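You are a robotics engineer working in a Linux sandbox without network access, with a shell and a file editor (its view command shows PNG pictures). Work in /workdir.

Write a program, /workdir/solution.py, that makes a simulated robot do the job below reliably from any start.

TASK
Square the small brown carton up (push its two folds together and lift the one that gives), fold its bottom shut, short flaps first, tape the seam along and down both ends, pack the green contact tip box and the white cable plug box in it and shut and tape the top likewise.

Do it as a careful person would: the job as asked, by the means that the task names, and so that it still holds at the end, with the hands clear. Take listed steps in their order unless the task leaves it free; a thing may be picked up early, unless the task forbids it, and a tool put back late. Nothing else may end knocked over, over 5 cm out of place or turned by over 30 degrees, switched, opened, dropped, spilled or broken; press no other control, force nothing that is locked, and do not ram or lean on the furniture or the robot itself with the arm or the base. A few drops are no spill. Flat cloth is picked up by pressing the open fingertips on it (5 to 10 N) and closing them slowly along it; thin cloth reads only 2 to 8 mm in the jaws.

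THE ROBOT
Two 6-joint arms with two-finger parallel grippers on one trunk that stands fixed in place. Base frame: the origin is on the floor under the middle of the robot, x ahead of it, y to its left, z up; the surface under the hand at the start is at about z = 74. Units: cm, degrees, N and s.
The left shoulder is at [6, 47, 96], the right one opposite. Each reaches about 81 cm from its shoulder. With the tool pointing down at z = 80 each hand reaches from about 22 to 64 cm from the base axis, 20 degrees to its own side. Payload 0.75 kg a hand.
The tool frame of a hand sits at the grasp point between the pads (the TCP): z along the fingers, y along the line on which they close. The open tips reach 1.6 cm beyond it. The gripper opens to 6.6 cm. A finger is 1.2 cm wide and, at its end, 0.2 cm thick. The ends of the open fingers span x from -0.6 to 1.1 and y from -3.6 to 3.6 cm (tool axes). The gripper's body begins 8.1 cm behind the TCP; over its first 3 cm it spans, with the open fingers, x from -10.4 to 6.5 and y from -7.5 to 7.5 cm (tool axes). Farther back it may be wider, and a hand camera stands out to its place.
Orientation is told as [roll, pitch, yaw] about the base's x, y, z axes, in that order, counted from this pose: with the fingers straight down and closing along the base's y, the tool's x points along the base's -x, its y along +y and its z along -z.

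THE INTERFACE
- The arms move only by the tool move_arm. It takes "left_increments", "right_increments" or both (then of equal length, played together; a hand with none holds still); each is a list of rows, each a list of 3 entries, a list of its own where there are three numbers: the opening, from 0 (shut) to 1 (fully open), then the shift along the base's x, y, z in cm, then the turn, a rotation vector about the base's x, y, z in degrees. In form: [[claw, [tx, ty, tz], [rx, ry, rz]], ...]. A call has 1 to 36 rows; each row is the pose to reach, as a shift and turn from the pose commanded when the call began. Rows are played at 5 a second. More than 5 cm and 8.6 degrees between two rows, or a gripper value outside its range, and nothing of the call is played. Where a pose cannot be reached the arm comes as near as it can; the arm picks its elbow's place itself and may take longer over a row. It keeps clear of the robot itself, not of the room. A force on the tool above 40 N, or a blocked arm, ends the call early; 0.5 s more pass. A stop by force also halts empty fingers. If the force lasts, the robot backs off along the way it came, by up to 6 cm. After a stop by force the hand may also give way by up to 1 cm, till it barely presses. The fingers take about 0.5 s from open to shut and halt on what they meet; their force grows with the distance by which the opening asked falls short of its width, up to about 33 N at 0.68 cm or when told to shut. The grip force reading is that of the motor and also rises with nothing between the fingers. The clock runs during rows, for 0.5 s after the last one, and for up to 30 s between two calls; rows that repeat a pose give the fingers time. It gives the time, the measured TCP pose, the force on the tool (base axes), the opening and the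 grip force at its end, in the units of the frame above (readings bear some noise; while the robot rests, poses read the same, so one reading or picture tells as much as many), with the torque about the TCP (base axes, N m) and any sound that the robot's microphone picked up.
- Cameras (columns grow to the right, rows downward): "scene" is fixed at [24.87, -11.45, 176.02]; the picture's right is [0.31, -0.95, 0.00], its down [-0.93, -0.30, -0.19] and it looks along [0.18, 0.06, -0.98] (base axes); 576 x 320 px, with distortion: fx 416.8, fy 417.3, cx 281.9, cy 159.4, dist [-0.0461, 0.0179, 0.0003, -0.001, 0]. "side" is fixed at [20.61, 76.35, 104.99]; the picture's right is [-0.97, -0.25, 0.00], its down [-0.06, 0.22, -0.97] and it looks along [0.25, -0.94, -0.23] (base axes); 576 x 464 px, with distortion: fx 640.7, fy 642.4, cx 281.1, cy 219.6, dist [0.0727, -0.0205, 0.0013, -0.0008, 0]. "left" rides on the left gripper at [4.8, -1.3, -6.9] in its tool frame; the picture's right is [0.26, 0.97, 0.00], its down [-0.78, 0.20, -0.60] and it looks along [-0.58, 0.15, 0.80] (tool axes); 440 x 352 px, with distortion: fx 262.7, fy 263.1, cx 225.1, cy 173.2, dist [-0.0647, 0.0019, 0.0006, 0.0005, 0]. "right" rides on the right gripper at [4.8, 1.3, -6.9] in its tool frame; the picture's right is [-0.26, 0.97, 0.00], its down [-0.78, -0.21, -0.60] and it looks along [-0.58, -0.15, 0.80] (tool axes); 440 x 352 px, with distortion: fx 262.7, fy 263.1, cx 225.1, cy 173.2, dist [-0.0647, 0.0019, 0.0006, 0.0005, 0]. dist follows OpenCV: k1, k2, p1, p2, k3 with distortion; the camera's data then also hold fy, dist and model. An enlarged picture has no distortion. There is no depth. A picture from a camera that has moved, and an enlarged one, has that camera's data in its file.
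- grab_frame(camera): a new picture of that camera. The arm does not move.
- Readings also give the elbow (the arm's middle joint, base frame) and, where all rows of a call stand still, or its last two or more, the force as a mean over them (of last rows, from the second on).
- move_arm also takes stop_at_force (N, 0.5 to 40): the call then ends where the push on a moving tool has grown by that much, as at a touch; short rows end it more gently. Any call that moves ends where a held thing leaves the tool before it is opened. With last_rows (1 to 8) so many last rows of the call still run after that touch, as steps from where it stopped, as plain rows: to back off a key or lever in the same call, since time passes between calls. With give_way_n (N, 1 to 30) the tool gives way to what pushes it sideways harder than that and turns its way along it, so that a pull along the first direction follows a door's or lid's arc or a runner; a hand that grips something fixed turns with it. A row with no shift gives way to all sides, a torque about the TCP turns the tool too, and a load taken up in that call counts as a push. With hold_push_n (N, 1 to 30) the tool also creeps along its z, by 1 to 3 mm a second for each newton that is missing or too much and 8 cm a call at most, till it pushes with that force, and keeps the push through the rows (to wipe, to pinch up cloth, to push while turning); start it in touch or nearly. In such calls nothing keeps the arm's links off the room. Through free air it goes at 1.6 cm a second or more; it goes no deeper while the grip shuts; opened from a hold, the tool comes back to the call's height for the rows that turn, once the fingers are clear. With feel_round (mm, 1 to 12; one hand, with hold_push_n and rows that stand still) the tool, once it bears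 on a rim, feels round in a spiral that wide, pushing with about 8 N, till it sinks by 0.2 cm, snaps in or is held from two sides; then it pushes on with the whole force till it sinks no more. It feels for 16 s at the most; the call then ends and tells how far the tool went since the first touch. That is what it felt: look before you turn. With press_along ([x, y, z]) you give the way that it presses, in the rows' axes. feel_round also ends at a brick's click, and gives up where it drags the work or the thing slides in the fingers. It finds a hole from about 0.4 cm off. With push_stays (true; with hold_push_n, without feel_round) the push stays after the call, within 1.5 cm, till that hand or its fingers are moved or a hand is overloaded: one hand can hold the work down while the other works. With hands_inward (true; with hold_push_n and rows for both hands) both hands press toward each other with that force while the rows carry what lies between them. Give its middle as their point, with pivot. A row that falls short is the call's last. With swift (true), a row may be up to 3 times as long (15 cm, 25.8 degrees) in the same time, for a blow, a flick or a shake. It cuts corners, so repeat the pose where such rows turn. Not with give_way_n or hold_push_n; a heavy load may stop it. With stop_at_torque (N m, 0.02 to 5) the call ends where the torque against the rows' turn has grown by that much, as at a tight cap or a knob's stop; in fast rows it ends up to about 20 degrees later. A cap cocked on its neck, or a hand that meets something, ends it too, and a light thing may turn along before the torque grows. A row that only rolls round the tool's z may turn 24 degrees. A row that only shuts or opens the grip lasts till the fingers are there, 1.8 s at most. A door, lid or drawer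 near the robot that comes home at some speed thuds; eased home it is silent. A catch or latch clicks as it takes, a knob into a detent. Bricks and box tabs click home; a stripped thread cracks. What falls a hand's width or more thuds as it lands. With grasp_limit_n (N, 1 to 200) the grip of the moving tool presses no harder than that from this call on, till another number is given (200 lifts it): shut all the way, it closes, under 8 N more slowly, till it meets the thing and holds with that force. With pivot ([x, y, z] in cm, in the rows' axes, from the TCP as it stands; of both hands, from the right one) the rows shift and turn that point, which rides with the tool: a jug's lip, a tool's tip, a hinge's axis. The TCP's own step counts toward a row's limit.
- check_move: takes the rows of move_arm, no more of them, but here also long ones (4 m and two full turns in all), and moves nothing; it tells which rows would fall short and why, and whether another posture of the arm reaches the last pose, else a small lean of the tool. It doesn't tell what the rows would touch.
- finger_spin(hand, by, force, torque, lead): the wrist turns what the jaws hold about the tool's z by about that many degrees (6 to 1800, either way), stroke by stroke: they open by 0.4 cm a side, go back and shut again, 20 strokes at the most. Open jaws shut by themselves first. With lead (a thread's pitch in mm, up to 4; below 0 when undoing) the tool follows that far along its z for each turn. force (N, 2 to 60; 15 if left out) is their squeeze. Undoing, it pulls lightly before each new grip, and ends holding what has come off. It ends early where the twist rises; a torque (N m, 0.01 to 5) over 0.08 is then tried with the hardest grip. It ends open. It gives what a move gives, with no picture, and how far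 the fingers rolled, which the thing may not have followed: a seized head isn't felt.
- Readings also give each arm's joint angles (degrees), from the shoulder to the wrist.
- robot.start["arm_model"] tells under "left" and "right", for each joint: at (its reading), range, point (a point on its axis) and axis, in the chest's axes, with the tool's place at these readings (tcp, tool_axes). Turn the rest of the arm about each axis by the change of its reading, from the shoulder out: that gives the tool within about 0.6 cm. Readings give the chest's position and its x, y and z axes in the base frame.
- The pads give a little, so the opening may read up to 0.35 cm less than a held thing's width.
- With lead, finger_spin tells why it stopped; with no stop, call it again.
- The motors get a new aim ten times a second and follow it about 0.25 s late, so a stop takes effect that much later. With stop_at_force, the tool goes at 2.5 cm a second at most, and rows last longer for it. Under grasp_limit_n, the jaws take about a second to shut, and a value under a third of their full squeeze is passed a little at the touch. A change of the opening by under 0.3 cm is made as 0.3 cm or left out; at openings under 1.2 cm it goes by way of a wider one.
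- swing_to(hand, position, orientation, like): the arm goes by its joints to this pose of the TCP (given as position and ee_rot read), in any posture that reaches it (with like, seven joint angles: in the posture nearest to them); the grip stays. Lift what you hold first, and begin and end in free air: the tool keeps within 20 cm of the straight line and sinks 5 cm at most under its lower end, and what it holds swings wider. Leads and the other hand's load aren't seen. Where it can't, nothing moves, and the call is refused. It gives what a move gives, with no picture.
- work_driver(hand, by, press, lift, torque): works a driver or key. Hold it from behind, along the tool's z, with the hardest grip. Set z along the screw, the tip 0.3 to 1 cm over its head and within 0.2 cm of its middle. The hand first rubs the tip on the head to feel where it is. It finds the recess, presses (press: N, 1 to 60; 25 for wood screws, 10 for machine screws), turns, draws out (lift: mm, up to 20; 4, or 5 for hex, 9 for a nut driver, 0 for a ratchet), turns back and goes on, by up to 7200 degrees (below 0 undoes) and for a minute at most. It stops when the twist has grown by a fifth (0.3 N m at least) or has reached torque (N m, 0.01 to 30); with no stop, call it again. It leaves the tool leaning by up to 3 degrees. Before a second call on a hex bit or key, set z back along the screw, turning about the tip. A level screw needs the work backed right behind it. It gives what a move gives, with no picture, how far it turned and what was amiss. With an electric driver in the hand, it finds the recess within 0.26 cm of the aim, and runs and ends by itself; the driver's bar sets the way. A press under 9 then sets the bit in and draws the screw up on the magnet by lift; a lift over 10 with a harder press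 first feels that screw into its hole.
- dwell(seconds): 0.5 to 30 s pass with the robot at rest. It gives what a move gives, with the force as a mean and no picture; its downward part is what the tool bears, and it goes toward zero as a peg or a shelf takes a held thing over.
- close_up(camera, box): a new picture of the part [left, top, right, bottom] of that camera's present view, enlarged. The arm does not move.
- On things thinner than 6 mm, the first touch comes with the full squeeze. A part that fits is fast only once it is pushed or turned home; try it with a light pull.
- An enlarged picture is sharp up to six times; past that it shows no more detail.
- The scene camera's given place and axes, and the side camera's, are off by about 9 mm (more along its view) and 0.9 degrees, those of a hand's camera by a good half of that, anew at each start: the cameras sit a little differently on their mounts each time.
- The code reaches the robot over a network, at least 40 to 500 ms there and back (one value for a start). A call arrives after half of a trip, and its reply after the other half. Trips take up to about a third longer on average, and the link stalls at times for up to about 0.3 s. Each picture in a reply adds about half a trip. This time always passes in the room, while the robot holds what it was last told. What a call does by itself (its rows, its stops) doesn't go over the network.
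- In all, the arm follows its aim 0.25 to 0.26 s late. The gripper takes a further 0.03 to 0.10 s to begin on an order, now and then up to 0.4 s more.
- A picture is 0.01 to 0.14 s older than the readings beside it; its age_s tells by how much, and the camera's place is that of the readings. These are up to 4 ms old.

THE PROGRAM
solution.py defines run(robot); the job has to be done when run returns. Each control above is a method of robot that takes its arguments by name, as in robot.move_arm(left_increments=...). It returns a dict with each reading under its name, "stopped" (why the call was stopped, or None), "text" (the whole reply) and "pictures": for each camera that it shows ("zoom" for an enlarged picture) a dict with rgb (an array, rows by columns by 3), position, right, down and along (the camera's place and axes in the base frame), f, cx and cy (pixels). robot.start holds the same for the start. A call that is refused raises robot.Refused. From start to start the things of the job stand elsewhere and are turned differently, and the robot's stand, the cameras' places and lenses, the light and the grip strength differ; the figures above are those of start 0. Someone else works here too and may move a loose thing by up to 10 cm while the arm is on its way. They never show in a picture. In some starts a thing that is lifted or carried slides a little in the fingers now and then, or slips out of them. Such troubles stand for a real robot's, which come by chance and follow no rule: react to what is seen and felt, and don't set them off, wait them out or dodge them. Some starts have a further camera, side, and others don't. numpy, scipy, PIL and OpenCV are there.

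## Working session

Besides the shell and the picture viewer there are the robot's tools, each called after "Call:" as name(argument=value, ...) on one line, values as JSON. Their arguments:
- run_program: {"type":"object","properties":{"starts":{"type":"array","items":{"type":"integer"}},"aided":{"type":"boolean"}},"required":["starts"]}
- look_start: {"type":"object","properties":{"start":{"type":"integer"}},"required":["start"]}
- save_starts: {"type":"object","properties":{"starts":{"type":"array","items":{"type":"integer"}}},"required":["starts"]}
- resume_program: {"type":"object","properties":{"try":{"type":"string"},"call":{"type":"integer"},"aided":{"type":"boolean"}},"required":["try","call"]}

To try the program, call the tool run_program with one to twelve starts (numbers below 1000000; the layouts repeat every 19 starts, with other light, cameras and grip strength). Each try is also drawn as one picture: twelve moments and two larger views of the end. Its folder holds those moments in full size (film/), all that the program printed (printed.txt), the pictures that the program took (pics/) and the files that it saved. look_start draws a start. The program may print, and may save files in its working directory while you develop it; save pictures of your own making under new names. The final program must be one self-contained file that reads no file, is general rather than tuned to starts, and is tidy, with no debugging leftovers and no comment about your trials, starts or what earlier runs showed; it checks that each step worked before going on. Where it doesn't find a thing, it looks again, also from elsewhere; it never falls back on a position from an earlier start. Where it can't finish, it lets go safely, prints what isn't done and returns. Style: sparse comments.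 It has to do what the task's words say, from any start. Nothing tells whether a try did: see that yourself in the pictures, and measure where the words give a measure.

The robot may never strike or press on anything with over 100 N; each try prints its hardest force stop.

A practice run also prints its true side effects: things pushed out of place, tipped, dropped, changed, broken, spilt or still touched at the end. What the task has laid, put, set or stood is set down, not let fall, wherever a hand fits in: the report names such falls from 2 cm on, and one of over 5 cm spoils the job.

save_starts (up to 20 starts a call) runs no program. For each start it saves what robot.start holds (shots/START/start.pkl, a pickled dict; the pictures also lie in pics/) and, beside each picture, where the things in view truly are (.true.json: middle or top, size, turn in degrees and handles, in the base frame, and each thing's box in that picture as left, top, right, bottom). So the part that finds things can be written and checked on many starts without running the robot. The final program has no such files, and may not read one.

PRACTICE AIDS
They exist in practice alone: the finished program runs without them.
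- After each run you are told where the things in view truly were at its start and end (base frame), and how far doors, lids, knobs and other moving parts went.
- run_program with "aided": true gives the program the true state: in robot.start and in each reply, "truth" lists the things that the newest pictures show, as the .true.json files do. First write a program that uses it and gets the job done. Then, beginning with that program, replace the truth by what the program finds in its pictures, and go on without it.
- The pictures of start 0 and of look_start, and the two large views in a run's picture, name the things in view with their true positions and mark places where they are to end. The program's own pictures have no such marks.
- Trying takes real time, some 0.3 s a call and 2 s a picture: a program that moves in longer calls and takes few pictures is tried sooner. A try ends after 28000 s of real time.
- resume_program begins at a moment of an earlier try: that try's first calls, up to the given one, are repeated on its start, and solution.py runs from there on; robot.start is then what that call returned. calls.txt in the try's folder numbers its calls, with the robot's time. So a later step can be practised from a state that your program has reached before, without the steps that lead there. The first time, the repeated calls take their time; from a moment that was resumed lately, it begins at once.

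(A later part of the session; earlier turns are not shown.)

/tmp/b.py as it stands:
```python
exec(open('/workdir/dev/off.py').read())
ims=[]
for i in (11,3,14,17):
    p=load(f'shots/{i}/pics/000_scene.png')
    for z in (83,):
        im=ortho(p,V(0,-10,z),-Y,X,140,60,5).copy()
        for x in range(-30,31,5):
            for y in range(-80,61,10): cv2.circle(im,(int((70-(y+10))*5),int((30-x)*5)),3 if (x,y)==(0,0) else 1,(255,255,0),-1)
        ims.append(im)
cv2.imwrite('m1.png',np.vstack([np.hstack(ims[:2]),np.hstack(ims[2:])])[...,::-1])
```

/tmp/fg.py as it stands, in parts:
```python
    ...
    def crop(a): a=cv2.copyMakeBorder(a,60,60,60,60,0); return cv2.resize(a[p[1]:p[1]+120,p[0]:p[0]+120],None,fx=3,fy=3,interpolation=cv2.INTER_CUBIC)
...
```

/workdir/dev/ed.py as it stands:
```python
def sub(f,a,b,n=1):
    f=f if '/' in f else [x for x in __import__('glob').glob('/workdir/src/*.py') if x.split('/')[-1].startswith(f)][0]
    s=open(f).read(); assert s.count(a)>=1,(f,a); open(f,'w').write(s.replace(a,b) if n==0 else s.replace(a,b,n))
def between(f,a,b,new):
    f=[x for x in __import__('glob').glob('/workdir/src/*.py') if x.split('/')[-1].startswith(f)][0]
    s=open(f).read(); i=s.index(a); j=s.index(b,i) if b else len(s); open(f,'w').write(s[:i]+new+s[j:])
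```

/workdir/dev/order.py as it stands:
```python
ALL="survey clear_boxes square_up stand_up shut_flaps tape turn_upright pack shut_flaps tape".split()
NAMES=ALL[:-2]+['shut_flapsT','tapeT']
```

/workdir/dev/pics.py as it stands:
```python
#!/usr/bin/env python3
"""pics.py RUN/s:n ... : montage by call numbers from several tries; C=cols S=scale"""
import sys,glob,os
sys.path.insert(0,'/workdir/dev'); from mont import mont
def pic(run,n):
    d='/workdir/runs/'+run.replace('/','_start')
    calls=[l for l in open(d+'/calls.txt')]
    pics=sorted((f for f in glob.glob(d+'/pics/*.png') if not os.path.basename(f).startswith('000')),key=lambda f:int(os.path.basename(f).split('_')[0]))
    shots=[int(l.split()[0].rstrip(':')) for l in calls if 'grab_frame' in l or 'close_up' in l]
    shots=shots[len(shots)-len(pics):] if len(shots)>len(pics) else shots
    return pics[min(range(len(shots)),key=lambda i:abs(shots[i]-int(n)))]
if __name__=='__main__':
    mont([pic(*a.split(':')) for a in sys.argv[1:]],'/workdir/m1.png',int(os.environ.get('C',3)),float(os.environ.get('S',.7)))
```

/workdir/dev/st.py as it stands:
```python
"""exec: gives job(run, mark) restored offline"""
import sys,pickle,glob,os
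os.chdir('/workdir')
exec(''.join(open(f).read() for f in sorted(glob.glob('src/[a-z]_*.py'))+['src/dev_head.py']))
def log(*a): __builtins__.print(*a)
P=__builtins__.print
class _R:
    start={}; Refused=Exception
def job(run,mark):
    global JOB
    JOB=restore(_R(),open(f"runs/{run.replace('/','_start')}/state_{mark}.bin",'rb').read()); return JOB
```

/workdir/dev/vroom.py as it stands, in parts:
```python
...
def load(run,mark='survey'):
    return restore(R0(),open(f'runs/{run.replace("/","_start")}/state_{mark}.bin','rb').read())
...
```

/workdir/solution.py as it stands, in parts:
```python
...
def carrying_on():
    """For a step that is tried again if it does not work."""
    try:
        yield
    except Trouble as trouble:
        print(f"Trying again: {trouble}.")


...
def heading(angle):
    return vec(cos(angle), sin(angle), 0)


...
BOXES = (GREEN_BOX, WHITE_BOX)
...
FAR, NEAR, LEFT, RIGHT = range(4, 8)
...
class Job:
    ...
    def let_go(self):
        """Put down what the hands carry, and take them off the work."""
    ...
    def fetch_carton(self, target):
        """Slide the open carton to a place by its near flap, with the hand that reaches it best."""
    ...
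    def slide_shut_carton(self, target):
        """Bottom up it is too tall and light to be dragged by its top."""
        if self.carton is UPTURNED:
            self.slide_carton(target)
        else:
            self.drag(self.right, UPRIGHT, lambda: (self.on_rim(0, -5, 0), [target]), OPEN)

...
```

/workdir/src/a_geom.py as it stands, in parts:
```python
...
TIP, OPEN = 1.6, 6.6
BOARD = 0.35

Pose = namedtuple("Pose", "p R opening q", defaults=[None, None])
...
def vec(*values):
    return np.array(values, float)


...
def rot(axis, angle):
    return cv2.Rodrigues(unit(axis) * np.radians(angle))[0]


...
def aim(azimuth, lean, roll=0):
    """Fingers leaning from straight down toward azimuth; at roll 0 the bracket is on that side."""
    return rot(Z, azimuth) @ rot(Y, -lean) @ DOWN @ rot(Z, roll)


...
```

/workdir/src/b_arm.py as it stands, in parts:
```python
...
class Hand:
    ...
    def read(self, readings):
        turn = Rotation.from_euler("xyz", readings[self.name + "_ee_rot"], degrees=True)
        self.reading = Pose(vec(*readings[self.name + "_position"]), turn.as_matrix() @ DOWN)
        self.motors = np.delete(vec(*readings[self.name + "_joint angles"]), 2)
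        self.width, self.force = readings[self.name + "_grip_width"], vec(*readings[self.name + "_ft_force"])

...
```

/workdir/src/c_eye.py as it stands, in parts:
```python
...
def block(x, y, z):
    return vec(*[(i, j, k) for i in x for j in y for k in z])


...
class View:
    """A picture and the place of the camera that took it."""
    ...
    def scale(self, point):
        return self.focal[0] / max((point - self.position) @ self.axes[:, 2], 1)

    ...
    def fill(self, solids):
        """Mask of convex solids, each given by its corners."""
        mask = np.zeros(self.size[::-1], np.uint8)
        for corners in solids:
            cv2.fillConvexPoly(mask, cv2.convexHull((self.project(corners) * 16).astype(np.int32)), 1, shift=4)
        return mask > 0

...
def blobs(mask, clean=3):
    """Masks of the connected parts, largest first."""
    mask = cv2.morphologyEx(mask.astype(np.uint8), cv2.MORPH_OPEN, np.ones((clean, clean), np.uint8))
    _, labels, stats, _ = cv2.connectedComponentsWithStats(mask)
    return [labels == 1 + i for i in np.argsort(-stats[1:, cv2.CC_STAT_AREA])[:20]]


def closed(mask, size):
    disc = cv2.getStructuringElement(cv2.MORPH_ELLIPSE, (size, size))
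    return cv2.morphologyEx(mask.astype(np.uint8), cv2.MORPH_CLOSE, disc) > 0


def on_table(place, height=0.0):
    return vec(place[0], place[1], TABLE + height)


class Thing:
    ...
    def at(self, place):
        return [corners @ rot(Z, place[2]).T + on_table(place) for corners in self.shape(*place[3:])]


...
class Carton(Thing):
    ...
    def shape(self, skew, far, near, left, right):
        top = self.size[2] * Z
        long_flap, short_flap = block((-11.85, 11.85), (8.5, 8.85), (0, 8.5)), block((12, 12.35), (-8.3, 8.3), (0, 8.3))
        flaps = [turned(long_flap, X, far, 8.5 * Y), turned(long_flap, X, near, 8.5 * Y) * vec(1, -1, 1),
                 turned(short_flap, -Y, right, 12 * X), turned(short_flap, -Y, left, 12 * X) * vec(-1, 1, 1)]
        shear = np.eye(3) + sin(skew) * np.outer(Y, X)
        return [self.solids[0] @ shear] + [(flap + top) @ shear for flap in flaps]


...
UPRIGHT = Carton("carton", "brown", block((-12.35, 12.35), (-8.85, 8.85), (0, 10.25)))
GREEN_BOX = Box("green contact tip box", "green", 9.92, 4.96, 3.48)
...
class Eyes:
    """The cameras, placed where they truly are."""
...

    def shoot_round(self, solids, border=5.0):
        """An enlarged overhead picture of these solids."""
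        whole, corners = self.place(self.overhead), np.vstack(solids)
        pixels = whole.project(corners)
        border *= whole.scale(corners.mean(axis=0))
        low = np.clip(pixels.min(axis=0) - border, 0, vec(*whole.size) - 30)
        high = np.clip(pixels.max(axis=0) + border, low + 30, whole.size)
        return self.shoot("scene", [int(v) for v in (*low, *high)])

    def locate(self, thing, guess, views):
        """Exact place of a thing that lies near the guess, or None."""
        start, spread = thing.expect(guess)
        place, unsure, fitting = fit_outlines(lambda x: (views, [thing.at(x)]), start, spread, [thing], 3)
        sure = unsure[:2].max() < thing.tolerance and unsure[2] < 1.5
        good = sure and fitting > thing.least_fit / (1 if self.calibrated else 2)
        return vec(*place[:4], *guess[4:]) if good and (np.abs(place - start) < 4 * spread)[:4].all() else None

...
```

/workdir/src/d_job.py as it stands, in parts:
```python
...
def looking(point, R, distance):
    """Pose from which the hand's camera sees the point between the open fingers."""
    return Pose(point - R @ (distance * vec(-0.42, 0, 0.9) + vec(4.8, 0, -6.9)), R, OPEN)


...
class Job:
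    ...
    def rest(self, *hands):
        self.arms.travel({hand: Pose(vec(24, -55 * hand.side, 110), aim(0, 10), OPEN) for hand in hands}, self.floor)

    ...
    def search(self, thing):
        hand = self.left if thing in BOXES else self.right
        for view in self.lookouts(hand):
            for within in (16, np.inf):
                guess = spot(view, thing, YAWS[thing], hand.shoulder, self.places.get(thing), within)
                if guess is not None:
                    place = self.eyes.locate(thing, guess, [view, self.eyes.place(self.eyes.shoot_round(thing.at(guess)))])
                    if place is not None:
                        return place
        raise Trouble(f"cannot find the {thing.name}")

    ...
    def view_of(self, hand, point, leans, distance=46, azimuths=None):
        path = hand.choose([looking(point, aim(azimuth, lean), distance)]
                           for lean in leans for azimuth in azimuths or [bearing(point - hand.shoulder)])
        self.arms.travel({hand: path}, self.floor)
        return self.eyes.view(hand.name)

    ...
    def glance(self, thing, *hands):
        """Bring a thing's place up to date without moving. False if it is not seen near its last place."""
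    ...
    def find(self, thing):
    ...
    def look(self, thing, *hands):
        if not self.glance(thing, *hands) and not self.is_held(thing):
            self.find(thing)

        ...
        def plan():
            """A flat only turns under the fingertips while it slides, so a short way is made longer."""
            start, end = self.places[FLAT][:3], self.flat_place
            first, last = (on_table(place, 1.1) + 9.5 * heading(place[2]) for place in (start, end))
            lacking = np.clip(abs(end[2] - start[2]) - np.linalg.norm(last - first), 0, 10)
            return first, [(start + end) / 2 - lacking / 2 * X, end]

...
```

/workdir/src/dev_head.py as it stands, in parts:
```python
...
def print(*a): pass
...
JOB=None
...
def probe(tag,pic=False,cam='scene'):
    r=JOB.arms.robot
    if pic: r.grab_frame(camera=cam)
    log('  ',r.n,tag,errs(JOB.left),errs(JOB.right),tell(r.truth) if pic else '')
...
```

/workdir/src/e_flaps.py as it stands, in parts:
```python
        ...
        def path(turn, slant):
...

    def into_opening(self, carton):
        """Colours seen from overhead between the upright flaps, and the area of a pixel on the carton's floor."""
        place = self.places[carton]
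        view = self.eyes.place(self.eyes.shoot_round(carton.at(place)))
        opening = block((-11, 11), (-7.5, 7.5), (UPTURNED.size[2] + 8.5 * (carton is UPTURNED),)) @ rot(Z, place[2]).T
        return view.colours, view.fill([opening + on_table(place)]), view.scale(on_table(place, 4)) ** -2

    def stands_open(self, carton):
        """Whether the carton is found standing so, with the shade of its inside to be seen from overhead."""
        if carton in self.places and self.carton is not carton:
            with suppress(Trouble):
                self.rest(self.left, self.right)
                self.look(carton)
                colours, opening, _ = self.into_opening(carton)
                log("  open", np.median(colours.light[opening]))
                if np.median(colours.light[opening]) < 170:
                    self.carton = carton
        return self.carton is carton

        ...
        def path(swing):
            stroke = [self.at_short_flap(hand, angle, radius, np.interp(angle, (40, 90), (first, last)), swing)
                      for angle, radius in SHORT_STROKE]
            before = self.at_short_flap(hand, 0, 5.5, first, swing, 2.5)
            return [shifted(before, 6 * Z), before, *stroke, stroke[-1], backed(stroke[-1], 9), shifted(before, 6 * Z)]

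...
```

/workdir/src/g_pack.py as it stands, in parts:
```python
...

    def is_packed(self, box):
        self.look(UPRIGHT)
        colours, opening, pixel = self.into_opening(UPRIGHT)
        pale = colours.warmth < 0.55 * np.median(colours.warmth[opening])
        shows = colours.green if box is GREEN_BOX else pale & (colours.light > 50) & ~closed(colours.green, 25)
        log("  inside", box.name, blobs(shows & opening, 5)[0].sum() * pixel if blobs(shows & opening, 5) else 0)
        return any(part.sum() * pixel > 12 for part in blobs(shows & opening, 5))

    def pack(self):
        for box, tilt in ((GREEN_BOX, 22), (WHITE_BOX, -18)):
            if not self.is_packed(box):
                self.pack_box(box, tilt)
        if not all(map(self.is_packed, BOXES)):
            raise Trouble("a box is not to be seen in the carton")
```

View /workdir/m1.png

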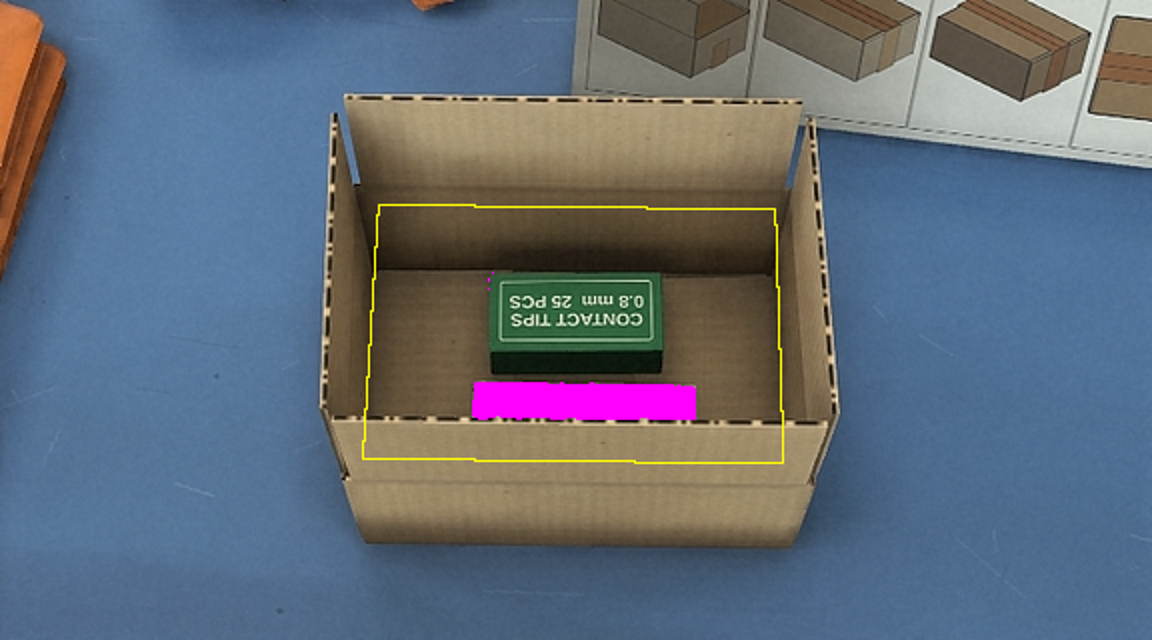

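```bash
cd /workdir; cat > /tmp/ip.py <<'E'
exec(open('/workdir/dev/st.py').read())
from PIL import Image
import glob
E_=Eyes.__new__(Eyes); E_.calibrated=True; E_.arms=type('A',(),{'robot':type('R',(),{'truth':[],'n':0})})()
fs=sorted(glob.glob('runs/107_start200138/pics/*_zoom.png'))
for f in fs:
    n=int(f.split('/')[-1].split('_')[0])
    if n<425: continue
    J=json.load(open(f[:-4]+'.json')); J['rgb']=np.array(Image.open(f).convert('RGB'))
    v=View(J); c=v.colours
    place=vec(39.88,-2.72,-81.9,0,0,0,0,0)
    op=v.fill([block((-11,11),(-7.5,7.5),(10.25,))@rot(Z,place[2]).T+on_table(place)])
    if op.sum()<20000: continue
    pale=c.warmth<0.55*np.median(c.warmth[op])
    shows=pale&(c.light>50)&~closed(c.green,25)
    px=v.scale(on_table(place,4))**-2
    P(n,J['f'],J['cx'],J['cy'],round(float(np.median(c.warmth[op])),3),[round(float(b.sum()*px)) for b in blobs(shows&op,5)],[round(float(b.sum()*px)) for b in blobs(c.green&op,5)])
E
python3 /tmp/ip.py; cat runs/107_start200138/printed.txt; awk '$1>=340 && $1<=432' runs/107_start200138/calls.txt | awk '{printf "%s:%s ",$1,substr($4,1,1)}'
```

```text
425 898.2 287.5 199.8 0.238 [] [58]
437 898.2 287.5 199.8 0.212 [71] [49]
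445 898.2 287.5 199.8 0.232 [26] [58]
446 898.2 286.5 202.1 0.232 [26] [58]
447 898.2 286.5 202.1 0.232 [26] [58]
448 898.2 286.5 202.1 0.232 [26] [58]
453 898.2 286.5 202.1 0.232 [26] [58]
454 898.2 286.5 202.1 0.232 [26] [58]
455 898.2 286.5 202.1 0.232 [26] [58]
456 898.2 286.5 202.1 0.232 [26] [58]
490 898.2 286.5 202.1 0.232 [26] [58]
491 898.2 286.5 202.1 0.232 [26] [58]
492 898.2 286.5 202.1 0.232 [26] [58]
493 898.2 286.5 202.1 0.232 [26] [58]
526 898.2 286.5 202.1 0.232 [26] [58]
527 898.2 286.5 202.1 0.232 [26] [58]
528 898.2 286.5 202.1 0.232 [26] [58]
529 898.2 286.5 202.1 0.232 [26] [58]
562 898.2 286.5 202.1 0.232 [26] [58]
563 898.2 286.5 202.1 0.231 [26] [58]
564 898.2 286.5 202.1 0.232 [26] [58]
565 898.2 286.5 202.1 0.232 [26] [58]
598 898.2 286.5 202.1 0.231 [26] [58]
599 898.2 286.5 202.1 0.232 [26] [58]
600 898.2 286.5 202.1 0.232 [26] [58]
601 898.2 286.5 202.1 0.232 [26] [58]
Trying again: a box is not to be seen in the carton.
Trying again: cannot find the white cable plug box.
Trying again: cannot find the white cable plug box.
Trying again: cannot find the white cable plug box.
Trying again: the left hand cannot reach its work.
Stopped: the left hand cannot reach its work. Not done: packing the two boxes, folding the top shut, taping the top, putting the tape gun back.
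340:g 341:c 342:m 343:m 344:m 345:m 346:m 347:m 348:m 349:m 350:m 351:m 352:m 353:m 354:s 355:m 356:s 357:m 358:c 359:c 360:c 361:c 362:m 363:g 364:m 365:m 366:m 367:m 368:m 369:m 370:g 371:c 372:m 373:m 374:m 375:m 376:m 377:m 378:m 379:c 380:c 381:m 382:g 383:m 384:m 385:m 386:m 387:m 388:m 389:m 390:g 391:c 392:m 393:m 394:m 395:m 396:m 397:m 398:m 399:c 400:c 401:c 402:c 403:m 404:m 405:m 406:m 407:c 408:c 409:c 410:c 411:m 412:g 413:c 414:m 415:g 416:c 417:m 418:g 419:c 420:m 421:g 422:m 423:g 424:m 425:g 426:c 427:g 428:c 429:m 430:g 431:c 432:m 
```

```bash
cd /workdir; python3 - <<'E'
import glob,json,numpy as np
E=[27,38,25,36,25,32,27,26,28,33,26,18,27,25,34,26,20,31,27]
o={}
for f in glob.glob('runs/*/pics/000_scene.json')+glob.glob('shots/*/pics/000_scene.json'):
    s=int(f.split('/')[1].split('start')[-1]); o[s]=json.load(open(f))['position']
r=[]
for s,p in o.items():
    x=max(39,E[s%19]+11)+1
    r.append((round(float(np.degrees(np.arctan2(x-8.5-p[0],p[2]-92.6))),1),s,p))
r.sort(); print(len(r)); print(r[:4]); print(r[-10:])
P=np.array(list(o.values())); print(P.min(0),P.max(0))
E
ls runs/106_start36306/pics | wc -l; grep -n " out" runs/106_start36306/log.txt | cut -c1-80;  grep -n " out" runs/105_start60/log.txt | cut -c1-80
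```

```text
79
[(-17.4, 41, [71.69, -3.96, 195.47]), (-16.1, 71, [61.93, -19.0, 177.35]), (-15.8, 34, [61.18, 11.19, 197.48]), (-12.0, 660188, [55.63, -23.79, 177.72])]
[(14.1, 2, [6.63, 22.01, 191.35]), (15.5, 315125, [10.0, -8.8, 170.26]), (16.0, 4, [3.36, 23.52, 190.54]), (16.6, 15, [1.89, 12.31, 191.75]), (17.1, 16, [1.56, 15.84, 189.75]), (17.7, 25, [0.06, 19.16, 190.96]), (18.4, 310300, [-6.6, -3.98, 207.29]), (19.3, 812092, [-3.55, 2.61, 192.51]), (21.4, 200138, [0.29, -8.81, 172.38]), (22.7, 11, [-14.97, -10.56, 203.87])]
[-14.97 -52.84 170.26] [ 71.69  38.26 225.84]
568
16:  RETRY a thing slipped out of the fingers attempt>clear_boxes>pick_box>move>
204:   493 out F l[ 1. -0. -2.] r[ 0. -0. -0.] l[ 0.11  0.13 -0.43] r[-0.31  0.2
214:   518 out F l[ 6. -8.  2.] r[0. 0. 1.] l[-0.01  0.14 -0.82] r[-0.38  0.33  
330:   673 out F l[-0.  0. -3.] r[ 2. -0. -0.] l[ 0.13  0.07 -0.88] r[-0.35  0.2
342:   705 out F l[ 8. -7.  2.] r[ 1. -1. -0.] l[ 0.27  0.33 -0.67] r[-0.4   0.3
```

```bash
cd /workdir; S=1 C=2 dev/pics.py 106/36306:493 106/36306:518 105/60:673 105/60:705
```

```text
(no output)
```

View /workdir/m1.png

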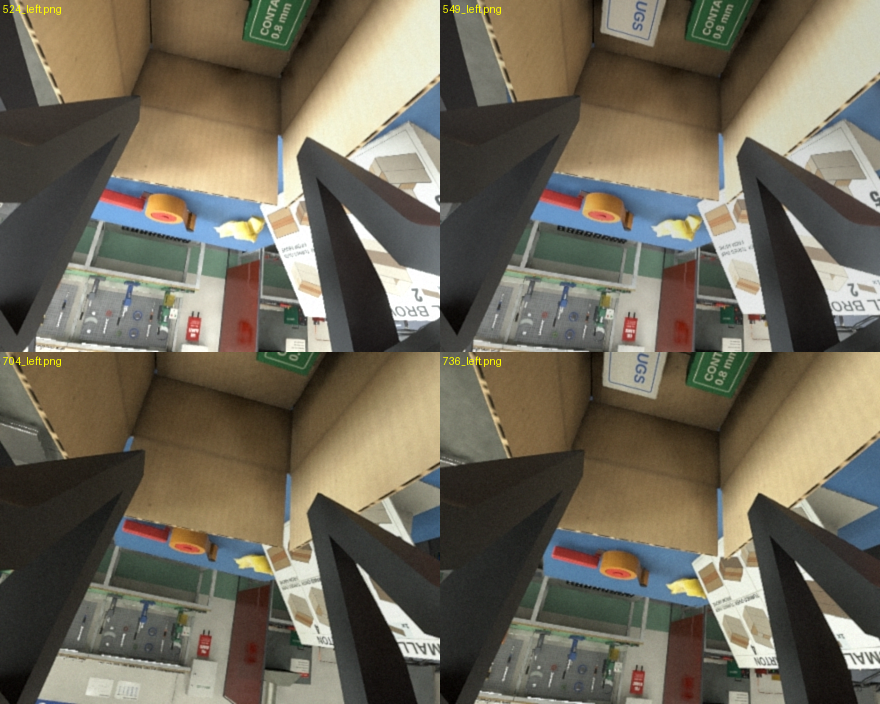

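```bash
cd /workdir; python3 - <<'E'
exec(open('dev/ed.py').read())
between('e_','    def into_opening','    def stands_open','''    def between_walls(self, view, carton, height):
        """Mask of a standing carton's inside at a height above the table."""
        place = self.places[carton]
        return view.fill([block((-11, 11), (-7.5, 7.5), (height,)) @ rot(Z, place[2]).T + on_table(place)])

''')
sub('e_','''                colours, opening, _ = self.into_opening(carton)
                log("  open", np.median(colours.light[opening]))
                if np.median(colours.light[opening]) < 170:
''','''                view = self.eyes.round(carton.at(self.places[carton]))
                if np.median(view.colours.light[self.between_walls(view, carton, carton.size[2] + FLAP)]) < 170:
''')
between('g_','    def is_packed','    def pack(','''    def shows_inside(self, box, view):
        colours, opening = view.colours, self.between_walls(view, UPRIGHT, UPRIGHT.size[2] + FLAP)
        pale = colours.warmth < 0.55 * np.median(colours.warmth[opening])
        shows = colours.green if box is GREEN_BOX else pale & (colours.light > 50) & ~closed(colours.green, 25)
        parts = blobs(shows & opening & self.between_walls(view, UPRIGHT, box.size[2]), 5)
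        area = parts[0].sum() / view.scale(on_table(self.places[UPRIGHT], box.size[2])) ** 2 if parts else 0
        log("  inside", box.name, area)
        return area > 12

    def look_inside(self):
        place = self.places[UPRIGHT]
        view = self.view_of(self.left, on_table(place, 4), (0, 5, 10, 15), 42, [place[2]])
        self.rest(self.left)
        return view

    def is_packed(self, box):
        """A flap can hide a box from overhead, so one that is gone from its place is also looked for with the hand."""
        self.look(UPRIGHT)
        if self.shows_inside(box, self.eyes.round(UPRIGHT.at(self.places[UPRIGHT]))):
            return True
        return not self.glance(box) and self.shows_inside(box, self.look_inside())

''')
sub('a_','BOARD = 0.35\n','BOARD, FLAP = 0.35, 8.5\n')
sub('c_','''    def locate(self''','''    def round(self, solids, border=5.0):
        return self.place(self.shoot_round(solids, border))

    def locate(self''')
import re,glob
for f in glob.glob('src/[d-g]_*.py'):
    s=open(f).read(); o=''
    while True:
        i=s.find('self.eyes.place(self.eyes.shoot_round(')
        if i<0: break
        j=i+len('self.eyes.place('); d=1; k=j
        while d: d+={'(':1,')':-1}.get(s[k],0); k+=1
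        o+=s[:i]+s[j:k-1].replace('shoot_round','round'); s=s[k:]
    open(f,'w').write(o+s)
E
sed -i 's/eyes\.round(/eyes.view_round(/; s/def round(self/def view_round(self/' src/[c-g]_*.py; sed -i 's/block((-11.85, 11.85), (8.5, 8.85), (0, 8.5))/block((-11.85, 11.85), (8.5, 8.85), (0, FLAP))/' src/c_eye.py; grep -n "view_round\|shoot_round\|into_opening" src/*.py | cut -c1-170
cat > /tmp/reach.py <<'E'
exec(open('/workdir/dev/st.py').read())
for run in ('106/921490','105/58','105/60','106/36306','105/68'):
  j=job(run,'pack'); place=j.places[UPRIGHT]
  P(run,place[:3],[round(j.left.plan([looking(on_table(place,4),aim(place[2],l),42)])[0]) for l in (0,5,10,15)])
E
python3 /tmp/reach.py
```

```text
src/c_eye.py:388:    def shoot_round(self, solids, border=5.0):
src/c_eye.py:397:    def view_round(self, solids, border=5.0):
src/c_eye.py:398:        return self.place(self.shoot_round(solids, border))
src/d_job.py:102:                    place = self.eyes.locate(thing, guess, [view, self.eyes.view_round(thing.at(guess))])
src/d_job.py:113:        views = [view, self.eyes.view_round(gun.at(guesses[gun]))]
src/d_job.py:157:            views.append(self.eyes.view_round(thing.at(self.places[thing])))
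src/d_job.py:214:        shots = [self.eyes.shoot_round(thing.at(place)) for thing, place in self.places.items()]
src/e_flaps.py:38:                view = self.eyes.view_round(carton.at(self.places[carton]))
src/f_tape.py:191:        view = self.eyes.view_round([tool.p + corners @ tool.R.T for corners in gun(usual)], 7)
src/f_tape.py:316:        taped = self.tape_contrast(self.eyes.view_round(self.carton.at(self.places[self.carton])), top) > 0.1
src/g_pack.py:115:        if self.shows_inside(box, self.eyes.view_round(UPRIGHT.at(self.places[UPRIGHT]))):
106/921490 [ 42.37  -1.34 -79.65] [8, 25, 25, 25]
105/58 [ 47.38   3.1  -80.22] [3, 25, 25, 25]
105/60 [ 48.91   4.05 -80.88] [-2, 24, 25, 25]
106/36306 [ 39.36  -3.36 -80.23] [11, 25, 25, 25]
105/68 [ 40.27  -4.02 -79.02] [4, 25, 25, 25]
```

```bash
cd /workdir; cat > dev/ends.py <<'E'
#!/usr/bin/env python3
"""ends.py RUN [first] [n]: last hand pictures (top tape ends) + last overhead of each start"""
import sys,glob,os
from PIL import Image,ImageDraw
os.chdir('/workdir')
ds=sorted(glob.glob(f'runs/{sys.argv[1]}_start*'))
if len(sys.argv)>2: ds=[d for d in ds if d.split('start')[1] in sys.argv[2:]]
def num(f): return int(os.path.basename(f).split('_')[0])
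W=Image.new('RGB',(300*6,240*((len(ds)+1)//2))); D=ImageDraw.Draw(W)
for k,d in enumerate(ds):
    P={c:sorted(glob.glob(f'{d}/pics/*_{c}.png'),key=num) for c in('left','right','zoom')}
    l=P['left'][-1]; r=min((f for f in P['right'] if num(f)>num(l)),key=num,default=P['right'][-1]); z=[f for f in P['zoom'] if num(f)<num(l)][-1]
    for i,f in enumerate((l,z,r)):
        im=Image.open(f).convert('RGB'); w,h=im.size
        im=im.crop((70,20,370,260)) if i!=1 else im.crop((w//2-h*5//8,0,w//2+h*5//8,h)).resize((300,240))
        xy=(300*(3*(k%2)+i),240*(k//2)); W.paste(im,xy); D.text((xy[0]+3,xy[1]+3),d.split('start')[1]+' '+os.path.basename(f),fill=(255,255,0))
W.save('m1.png')
E
chmod +x dev/ends.py; dev/ends.py 107
```

```text
(no output)
```

View /workdir/m1.png

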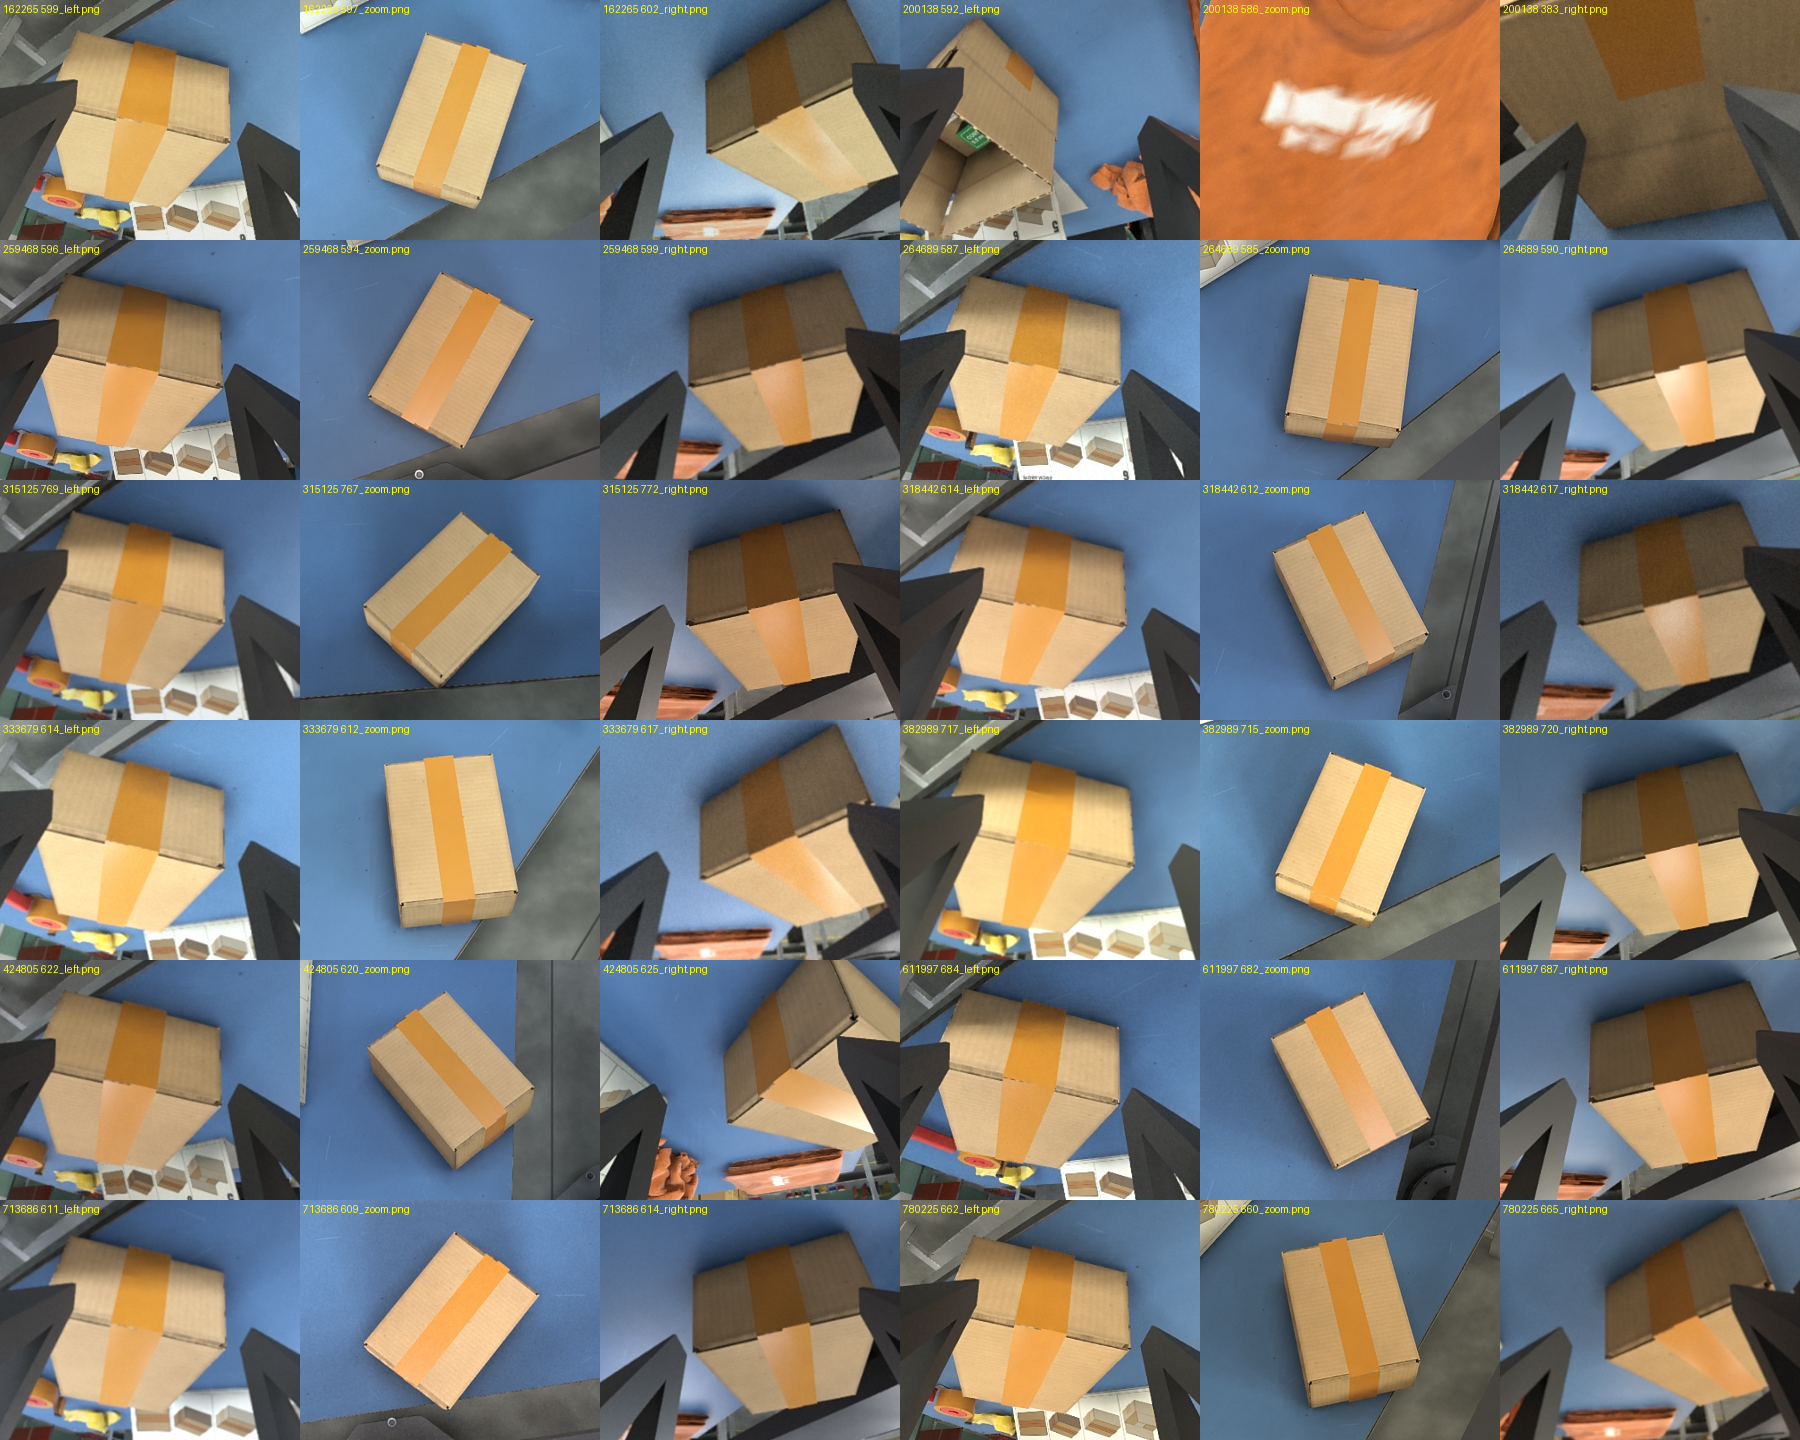

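```bash
cd /workdir; for s in 382989 780225 315125 611997 264689; do echo $s; awk '{printf "%s",substr($4,1,1); if($1%50==0) printf "|%d\n",$1}' runs/107_start$s/calls.txt; echo; done; grep -v "s move_arm$\|s grab_frame$\|s close_up$\|s swing_to$" runs/107_start382989/calls.txt | head
```

```text
382989
mssgcgcgccccmgmgmgmgmgmmgmmgmgmgmgmgmgmmmmgcmgmgmm|50
mmmmmmmmgmgmmmmmmmmmmgmgcmgcmmmmmcmgcmmmmmcmggcmmm|100
mmmmmmmmmmmmgcmggcmmmmmmmmmmmmmmsmsgcmggcmmmmmmmmm|150
mmmmmmmmmdmmgcgcmsmmsgcmgmgmgcmmmmmmmmcccmgcmmmmmm|200
mmmggcmmmmmmmmgcmsmgcmmcmcmmmmmmmmmmmmmmmmmmmgcmgc|250
mmmmmcmcmmmmmmmmmmmmgcmmmmmmgcmgmmmmcmmmcmcmmmmmmm|300
mmmmmmmmmmmmmmmmcmmmmmmmmmmmmmmmmmmmsmmmmmmmmmgcmc|350
cmgmcmgcmgmmmcmmmmmmcmmcmcmmmmmmmmmmmmmmmmmmmmmmmm|400
mmmmmmmmmmmmmmmgcmccmgmmgmcmsmsmggcmmmmmmmmmggcmmm|450
mmmmmmmmmsmsmccccmgmmmmmmmgcmmmmmmmmccmgmmmmmmmgcm|500
mmmmmmmcccccmggcmmmmmmmgcmsmgcmmmmcmcmmmmmmmmmmmmm|550
mmmmmmgcmmmmmmcmcmmmmmmmmmmmmmgcmmmmmmmgcmgmmmmmcm|600
mcmcmmmmmmmmmmmmmmmmmmmcmmmmmmmmmmmmmmmmmmsmmmmmmm|650
mmmmmgcmccmgmmgmmgc
780225
mssgcgcgccccmgmgmgmgmgmmgmmmgmgmgmgmgmgmmmmgcmgmgm|50
mmmmmmmmmgmgcmgcmmmmmcmgcmmmmmcmggcmmmmmmmmmmmmmmm|100
gcmggcmmmmmmmmmmmmmmmmmmmdmmgcgcmsmmsgcmmmmmmmmccc|150
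mgcmmmmmmmmmggcmmmmmmgcmsmgcmmcmcmmmmmmmmmmmmmmmmm|200
mmmsgcmmmmmmmcmcmmmmmmmmmmmmsmgcmmmmmmgcmmgmmmmmcm|250
mmcmcmmmmmmmmmmmmmmmmmcmmmmmmmmmmmmmmmmmmmsgcmgcmg|300
cmgcmgcmgcmgcmmmmmmmmmgcmgcmgcmgmmmmmmmmmmmgcmmgmm|350
mmmmmmmmmmgcmsccmgmmgmcmsmsmggcmmmmmmmmmggcmmmmmmm|400
mmmmmsmsmccccmgmmmmmmgcmmmmmmmmccmgmmmmmmmgcmmmmmm|450
mcccccmggcmmmmmmgcmsmgcmmcmcmmmmmmmmmmmmmmmmmmsgcm|500
gcmmmmmmmcmcmmmmmmmmmmmmmmgcmsmgcmmmmmmmgcmmgmmmcm|550
mmcmcmmmmmmmmmmmmmmmmmcmmmmmmmmmmmmmmmmmmmmmmmmmmm|600
mgcmccmgmmgmmgc
315125
mssgcgcgccccmgmgmgmgmgmmgmmgmgmgmgmgmgmmmmgcmgmgmm|50
mmmmmmmmmgmgmmmmmmmmmmgmgcmgcmmmmmcmggcmmmmmmmmmmm|100
mmgcmggcmmmmmmmmmmmmmmmmmmmdmmgcgcmsmmsgcmmmmmmmmm|150
cccmgcmmmmmmmmmggcmmmmmmmgcmsmgcmmcmcmmmmmmmmmmmmm|200
mmmmmmmmsgcmmmmmmmcmcmmmmmmmmmmmmmmgcmmmmmmmgcmmgm|250
mmcmmmcmcmmmmmmmmmmmmmmmmmmmmcmmmmmmmmmmmmmmmmmmms|300
mmmmmmmmmmmmgcmccmgmmgmcmsmsmggcmmmmmmmmmggcmmmmmm|350
mmmmmsmsmccccmgmmmmmmmgcmmmmmmmccmgmmmmmmmgcmmmmmm|400
mmcccccmggcmmmmmmgcmsmgcmmmmcmcmmmmmmmmmmmmmmmmmmm|450
gcmgcmmmmmmmcmcmmmmmmmmmmmmmmgcmmmmmmmgcmmgmmmcmmm|500
cmcmmmmmmmmmmmmmmmmmmmcmmmmmmmmmmmmmmmmmmmmmmmmmmm|550
mmmmmgcmmsmccmgmcmgcmmgmmmcmmmmmmcmmmcmcmmmmmmmmmm|600
mmmmmmmmmmmmmmmmmmmmmmmmmmmmmmmmmmgcmccmgmcmgcmmgm|650
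mmmcmmmmmmcmmmcmcmmmmmmmmmmmmmmmmmmmmmmmmmmmmmmmmm|700
mmmmmmmmgcmccmgmmgmmgc
611997
mssgcgcgccccmgmgmgmgmgmmgmmmgmgmgmgmgmgmmmmgcmgmgm|50
mmmmmmmmmgmgmmmmmmmmmmgmgcmgcmmmmmcmgcmmmmmcmggcmm|100
mmmmmmmmmmmgcmggcmmmmmmmmmmmmmmmmmdmmgcgcmsmmsgcmm|150
mmmmmmmcccmgcmmmmmmmmmggcmmmmmmmgcmsmgcmmcmcmmmmmm|200
mmmmmmmmmmmmmsgcmgcmmmmmcmcmmmmmmmmmmmmgcmmmmmmmgc|250
mmgmmmcmmmcmcmmmmmmmmmmmmmmmmmmmmmcmmmmmmmmmmmmmmm|300
mmmmsmmmmmmmmmmgcmccmgmmgmcmsmsmggcmmmmmmmmmggcmmm|350
mmmmmmmmmsmsmccccmgmmmmmmmgcmmmmmmmmccmgmmmmmmmgcm|400
mmmmmmmcccccmggcmmmmmmgcmsmgcmmcmcmmmmmmmmmmmmmmmm|450
mmgcmgcmmmmmmmcmcmmmmmmmmmmmmmgcmmmmmmmgcmmgmmmcmm|500
mcmcmmmmmmmmmmmmmmmmmmcmmmmmmmmmmmmmmmmmmsmmmmmmmm|550
mmmmgcmccmgmcmgcmmgmmmmmcmmmmmmcmmmcmcmmmmmmmmmmmm|600
mmmmmmmmmmmmmmmmmmmmmmmgcmccmgmmgmmgc
264689
mssgcgcgccccmgmgmgmgmgmmgmmmgmgmgmgmgmgmmmmgcmgmgm|50
mmmmmmmmmgmgcmgcmmmmmcmggcmmmmmmmmmmmmmgcmggcmmmmm|100
mmmmmmmmmmmmdmmgcgcmsmmsgcmmmmmmmmcccmgcmmmmmmmmgg|150
cmmmmmmmgcmsmgcmmcmcmmmmmmmmmmmmmmmmmmmgcmgcmmmmmm|200
mcmcmmmmmmmmmmmmgcmsmgcmmmmmmgcmmgmmmcmmmcmcmmmmmm|250
mmmmmmmmmmmmmcmmmmmmmmmmmmmmmmmmmmmmmmmmmmmgcmccmg|300
mmgmcmsmsmggcmmmmmmmmggcmmmmmmmmmmsmsmccccmgmmmmmm|350
gcmmmmmmmmccmgmmmmmmmgcmmmmmmmmcccccmggcmmmmmmgcms|400
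mgcmmmcmcmmmmmmmmmmmmmmmmmmgcmgcmmmmmmcmcmmmmmmmmm|450
mmmmgcmmmmmmmgcmmgmmmcmmmcmcmmmmmmmmmmmmmmmmmmmcmm|500
mmmmmmmmmmmmmmmsmmmmmmmmmmmmgcmccmgmmgmmgc
160 280.6 s dwell
```

```bash
cd /workdir; ls /tmp/extra.py 2>/dev/null && cat /tmp/extra.py; cat > /tmp/extra.py <<'E'
def peek():
    j=JOB; j.look(UPRIGHT); v=j.look_inside(); log('  PEEK',j.arms.robot.n); [j.shows_inside(b,v) for b in BOXES]
def _way(k):
    a=[132,132,-48,42,100,170][(int(abs(JOB.eyes.overhead[1].position[1])*100)+k)%6]; return 7*heading(a)
def knock(k):
    j=JOB; j.let_go(); d=_way(k); log('  KNOCK',d); j.places[j.carton][[FAR,NEAR]]=40; j.look(j.carton)
    with carrying_on(): j.fetch_carton(j.tape_place+d)
    j.let_go(); probe('knocked',True)
def shove():
    j=JOB; d=_way(3)+6*Z; log('  SHOVE',d)
    for t in (j.tape_place+d,j.tape_place):
        j.slide_shut_carton(t); log('  SLID',j.places[j.carton][:3]-t); probe('slid',True)
_fc=Job.fetch_carton
def _fc2(self,t):
    log('  FETCH',self.arms.robot.n,self.places[self.carton][:3],t); _fc(self,t); log('  FETCHED',self.places[self.carton][:3]-t)
Job.fetch_carton=_fc2
E
dev/b.py -m 'survey mock_clear square_up stand_up shut_flaps knock(0) tape turn_upright peek() pack peek() shut_flaps knock(1) tape shove()'; grep -h "KNOCK\|FETCH\|SHOVE\|SLID\|PEEK\|FAILED\|RETRY\|MOCK\|GAP" /tmp/mock/log.txt | cut -c1-200;  dev/b.py '..shut_flaps knock(0) tape turn_upright peek() pack peek() shut_flaps knock(1) tape shove()'; tail -1 solution.py | cut -c1-300
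```

```text
{'name': 'green contact tip box', 'centre': [40.8, 17.8, 75.7], 'size': [10.0, 5.0, 3.5], 'yaw': 77.0, 'tilt': 0, 'foot_top_z': [74.0, 77.5], 'box': [173, 33, 271, 119]}
{'name': 'white cable plug box', 'centre': [56.5, 21.0, 76.2], 'size': [12.5, 5.5, 4.5], 'yaw': -20.0, 'tilt': 0, 'foot_top_z': [74.0, 78.5], 'box': [176, 142, 256, 229]}
== 0 rows 5589
  KNOCK [-6.89  1.22  0.  ]
  FETCH 236 [ 39. -16. -48.] [ 32.11 -14.78 -48.  ]
  FETCHED [0. 0. 0.]
  PEEK 427
  PEEK 472
  KNOCK [-4.68  5.2   0.  ]
  FETCH 572 [ 39. -16. -48.] [ 34.32 -10.8  -48.  ]
  FETCHED [0. 0. 0.]
  FETCH 592 [ 34.32 -10.8  -48.  ] [ 39. -16. -48.]
  FETCHED [0. 0. 0.]
  SHOVE [ 4.68 -5.2   6.  ]
  SLID [0. 0. 0.]
  SLID [0. 0. 0.]
PLANS = [(['survey', 'clear_boxes', 'square_up', 'stand_up', 'shut_flaps', 'knock(0)', 'tape', 'turn_upright', 'peek()', 'pack', 'peek()', 'shut_flaps', 'knock(1)', 'tape', 'shove()'], None)]
```

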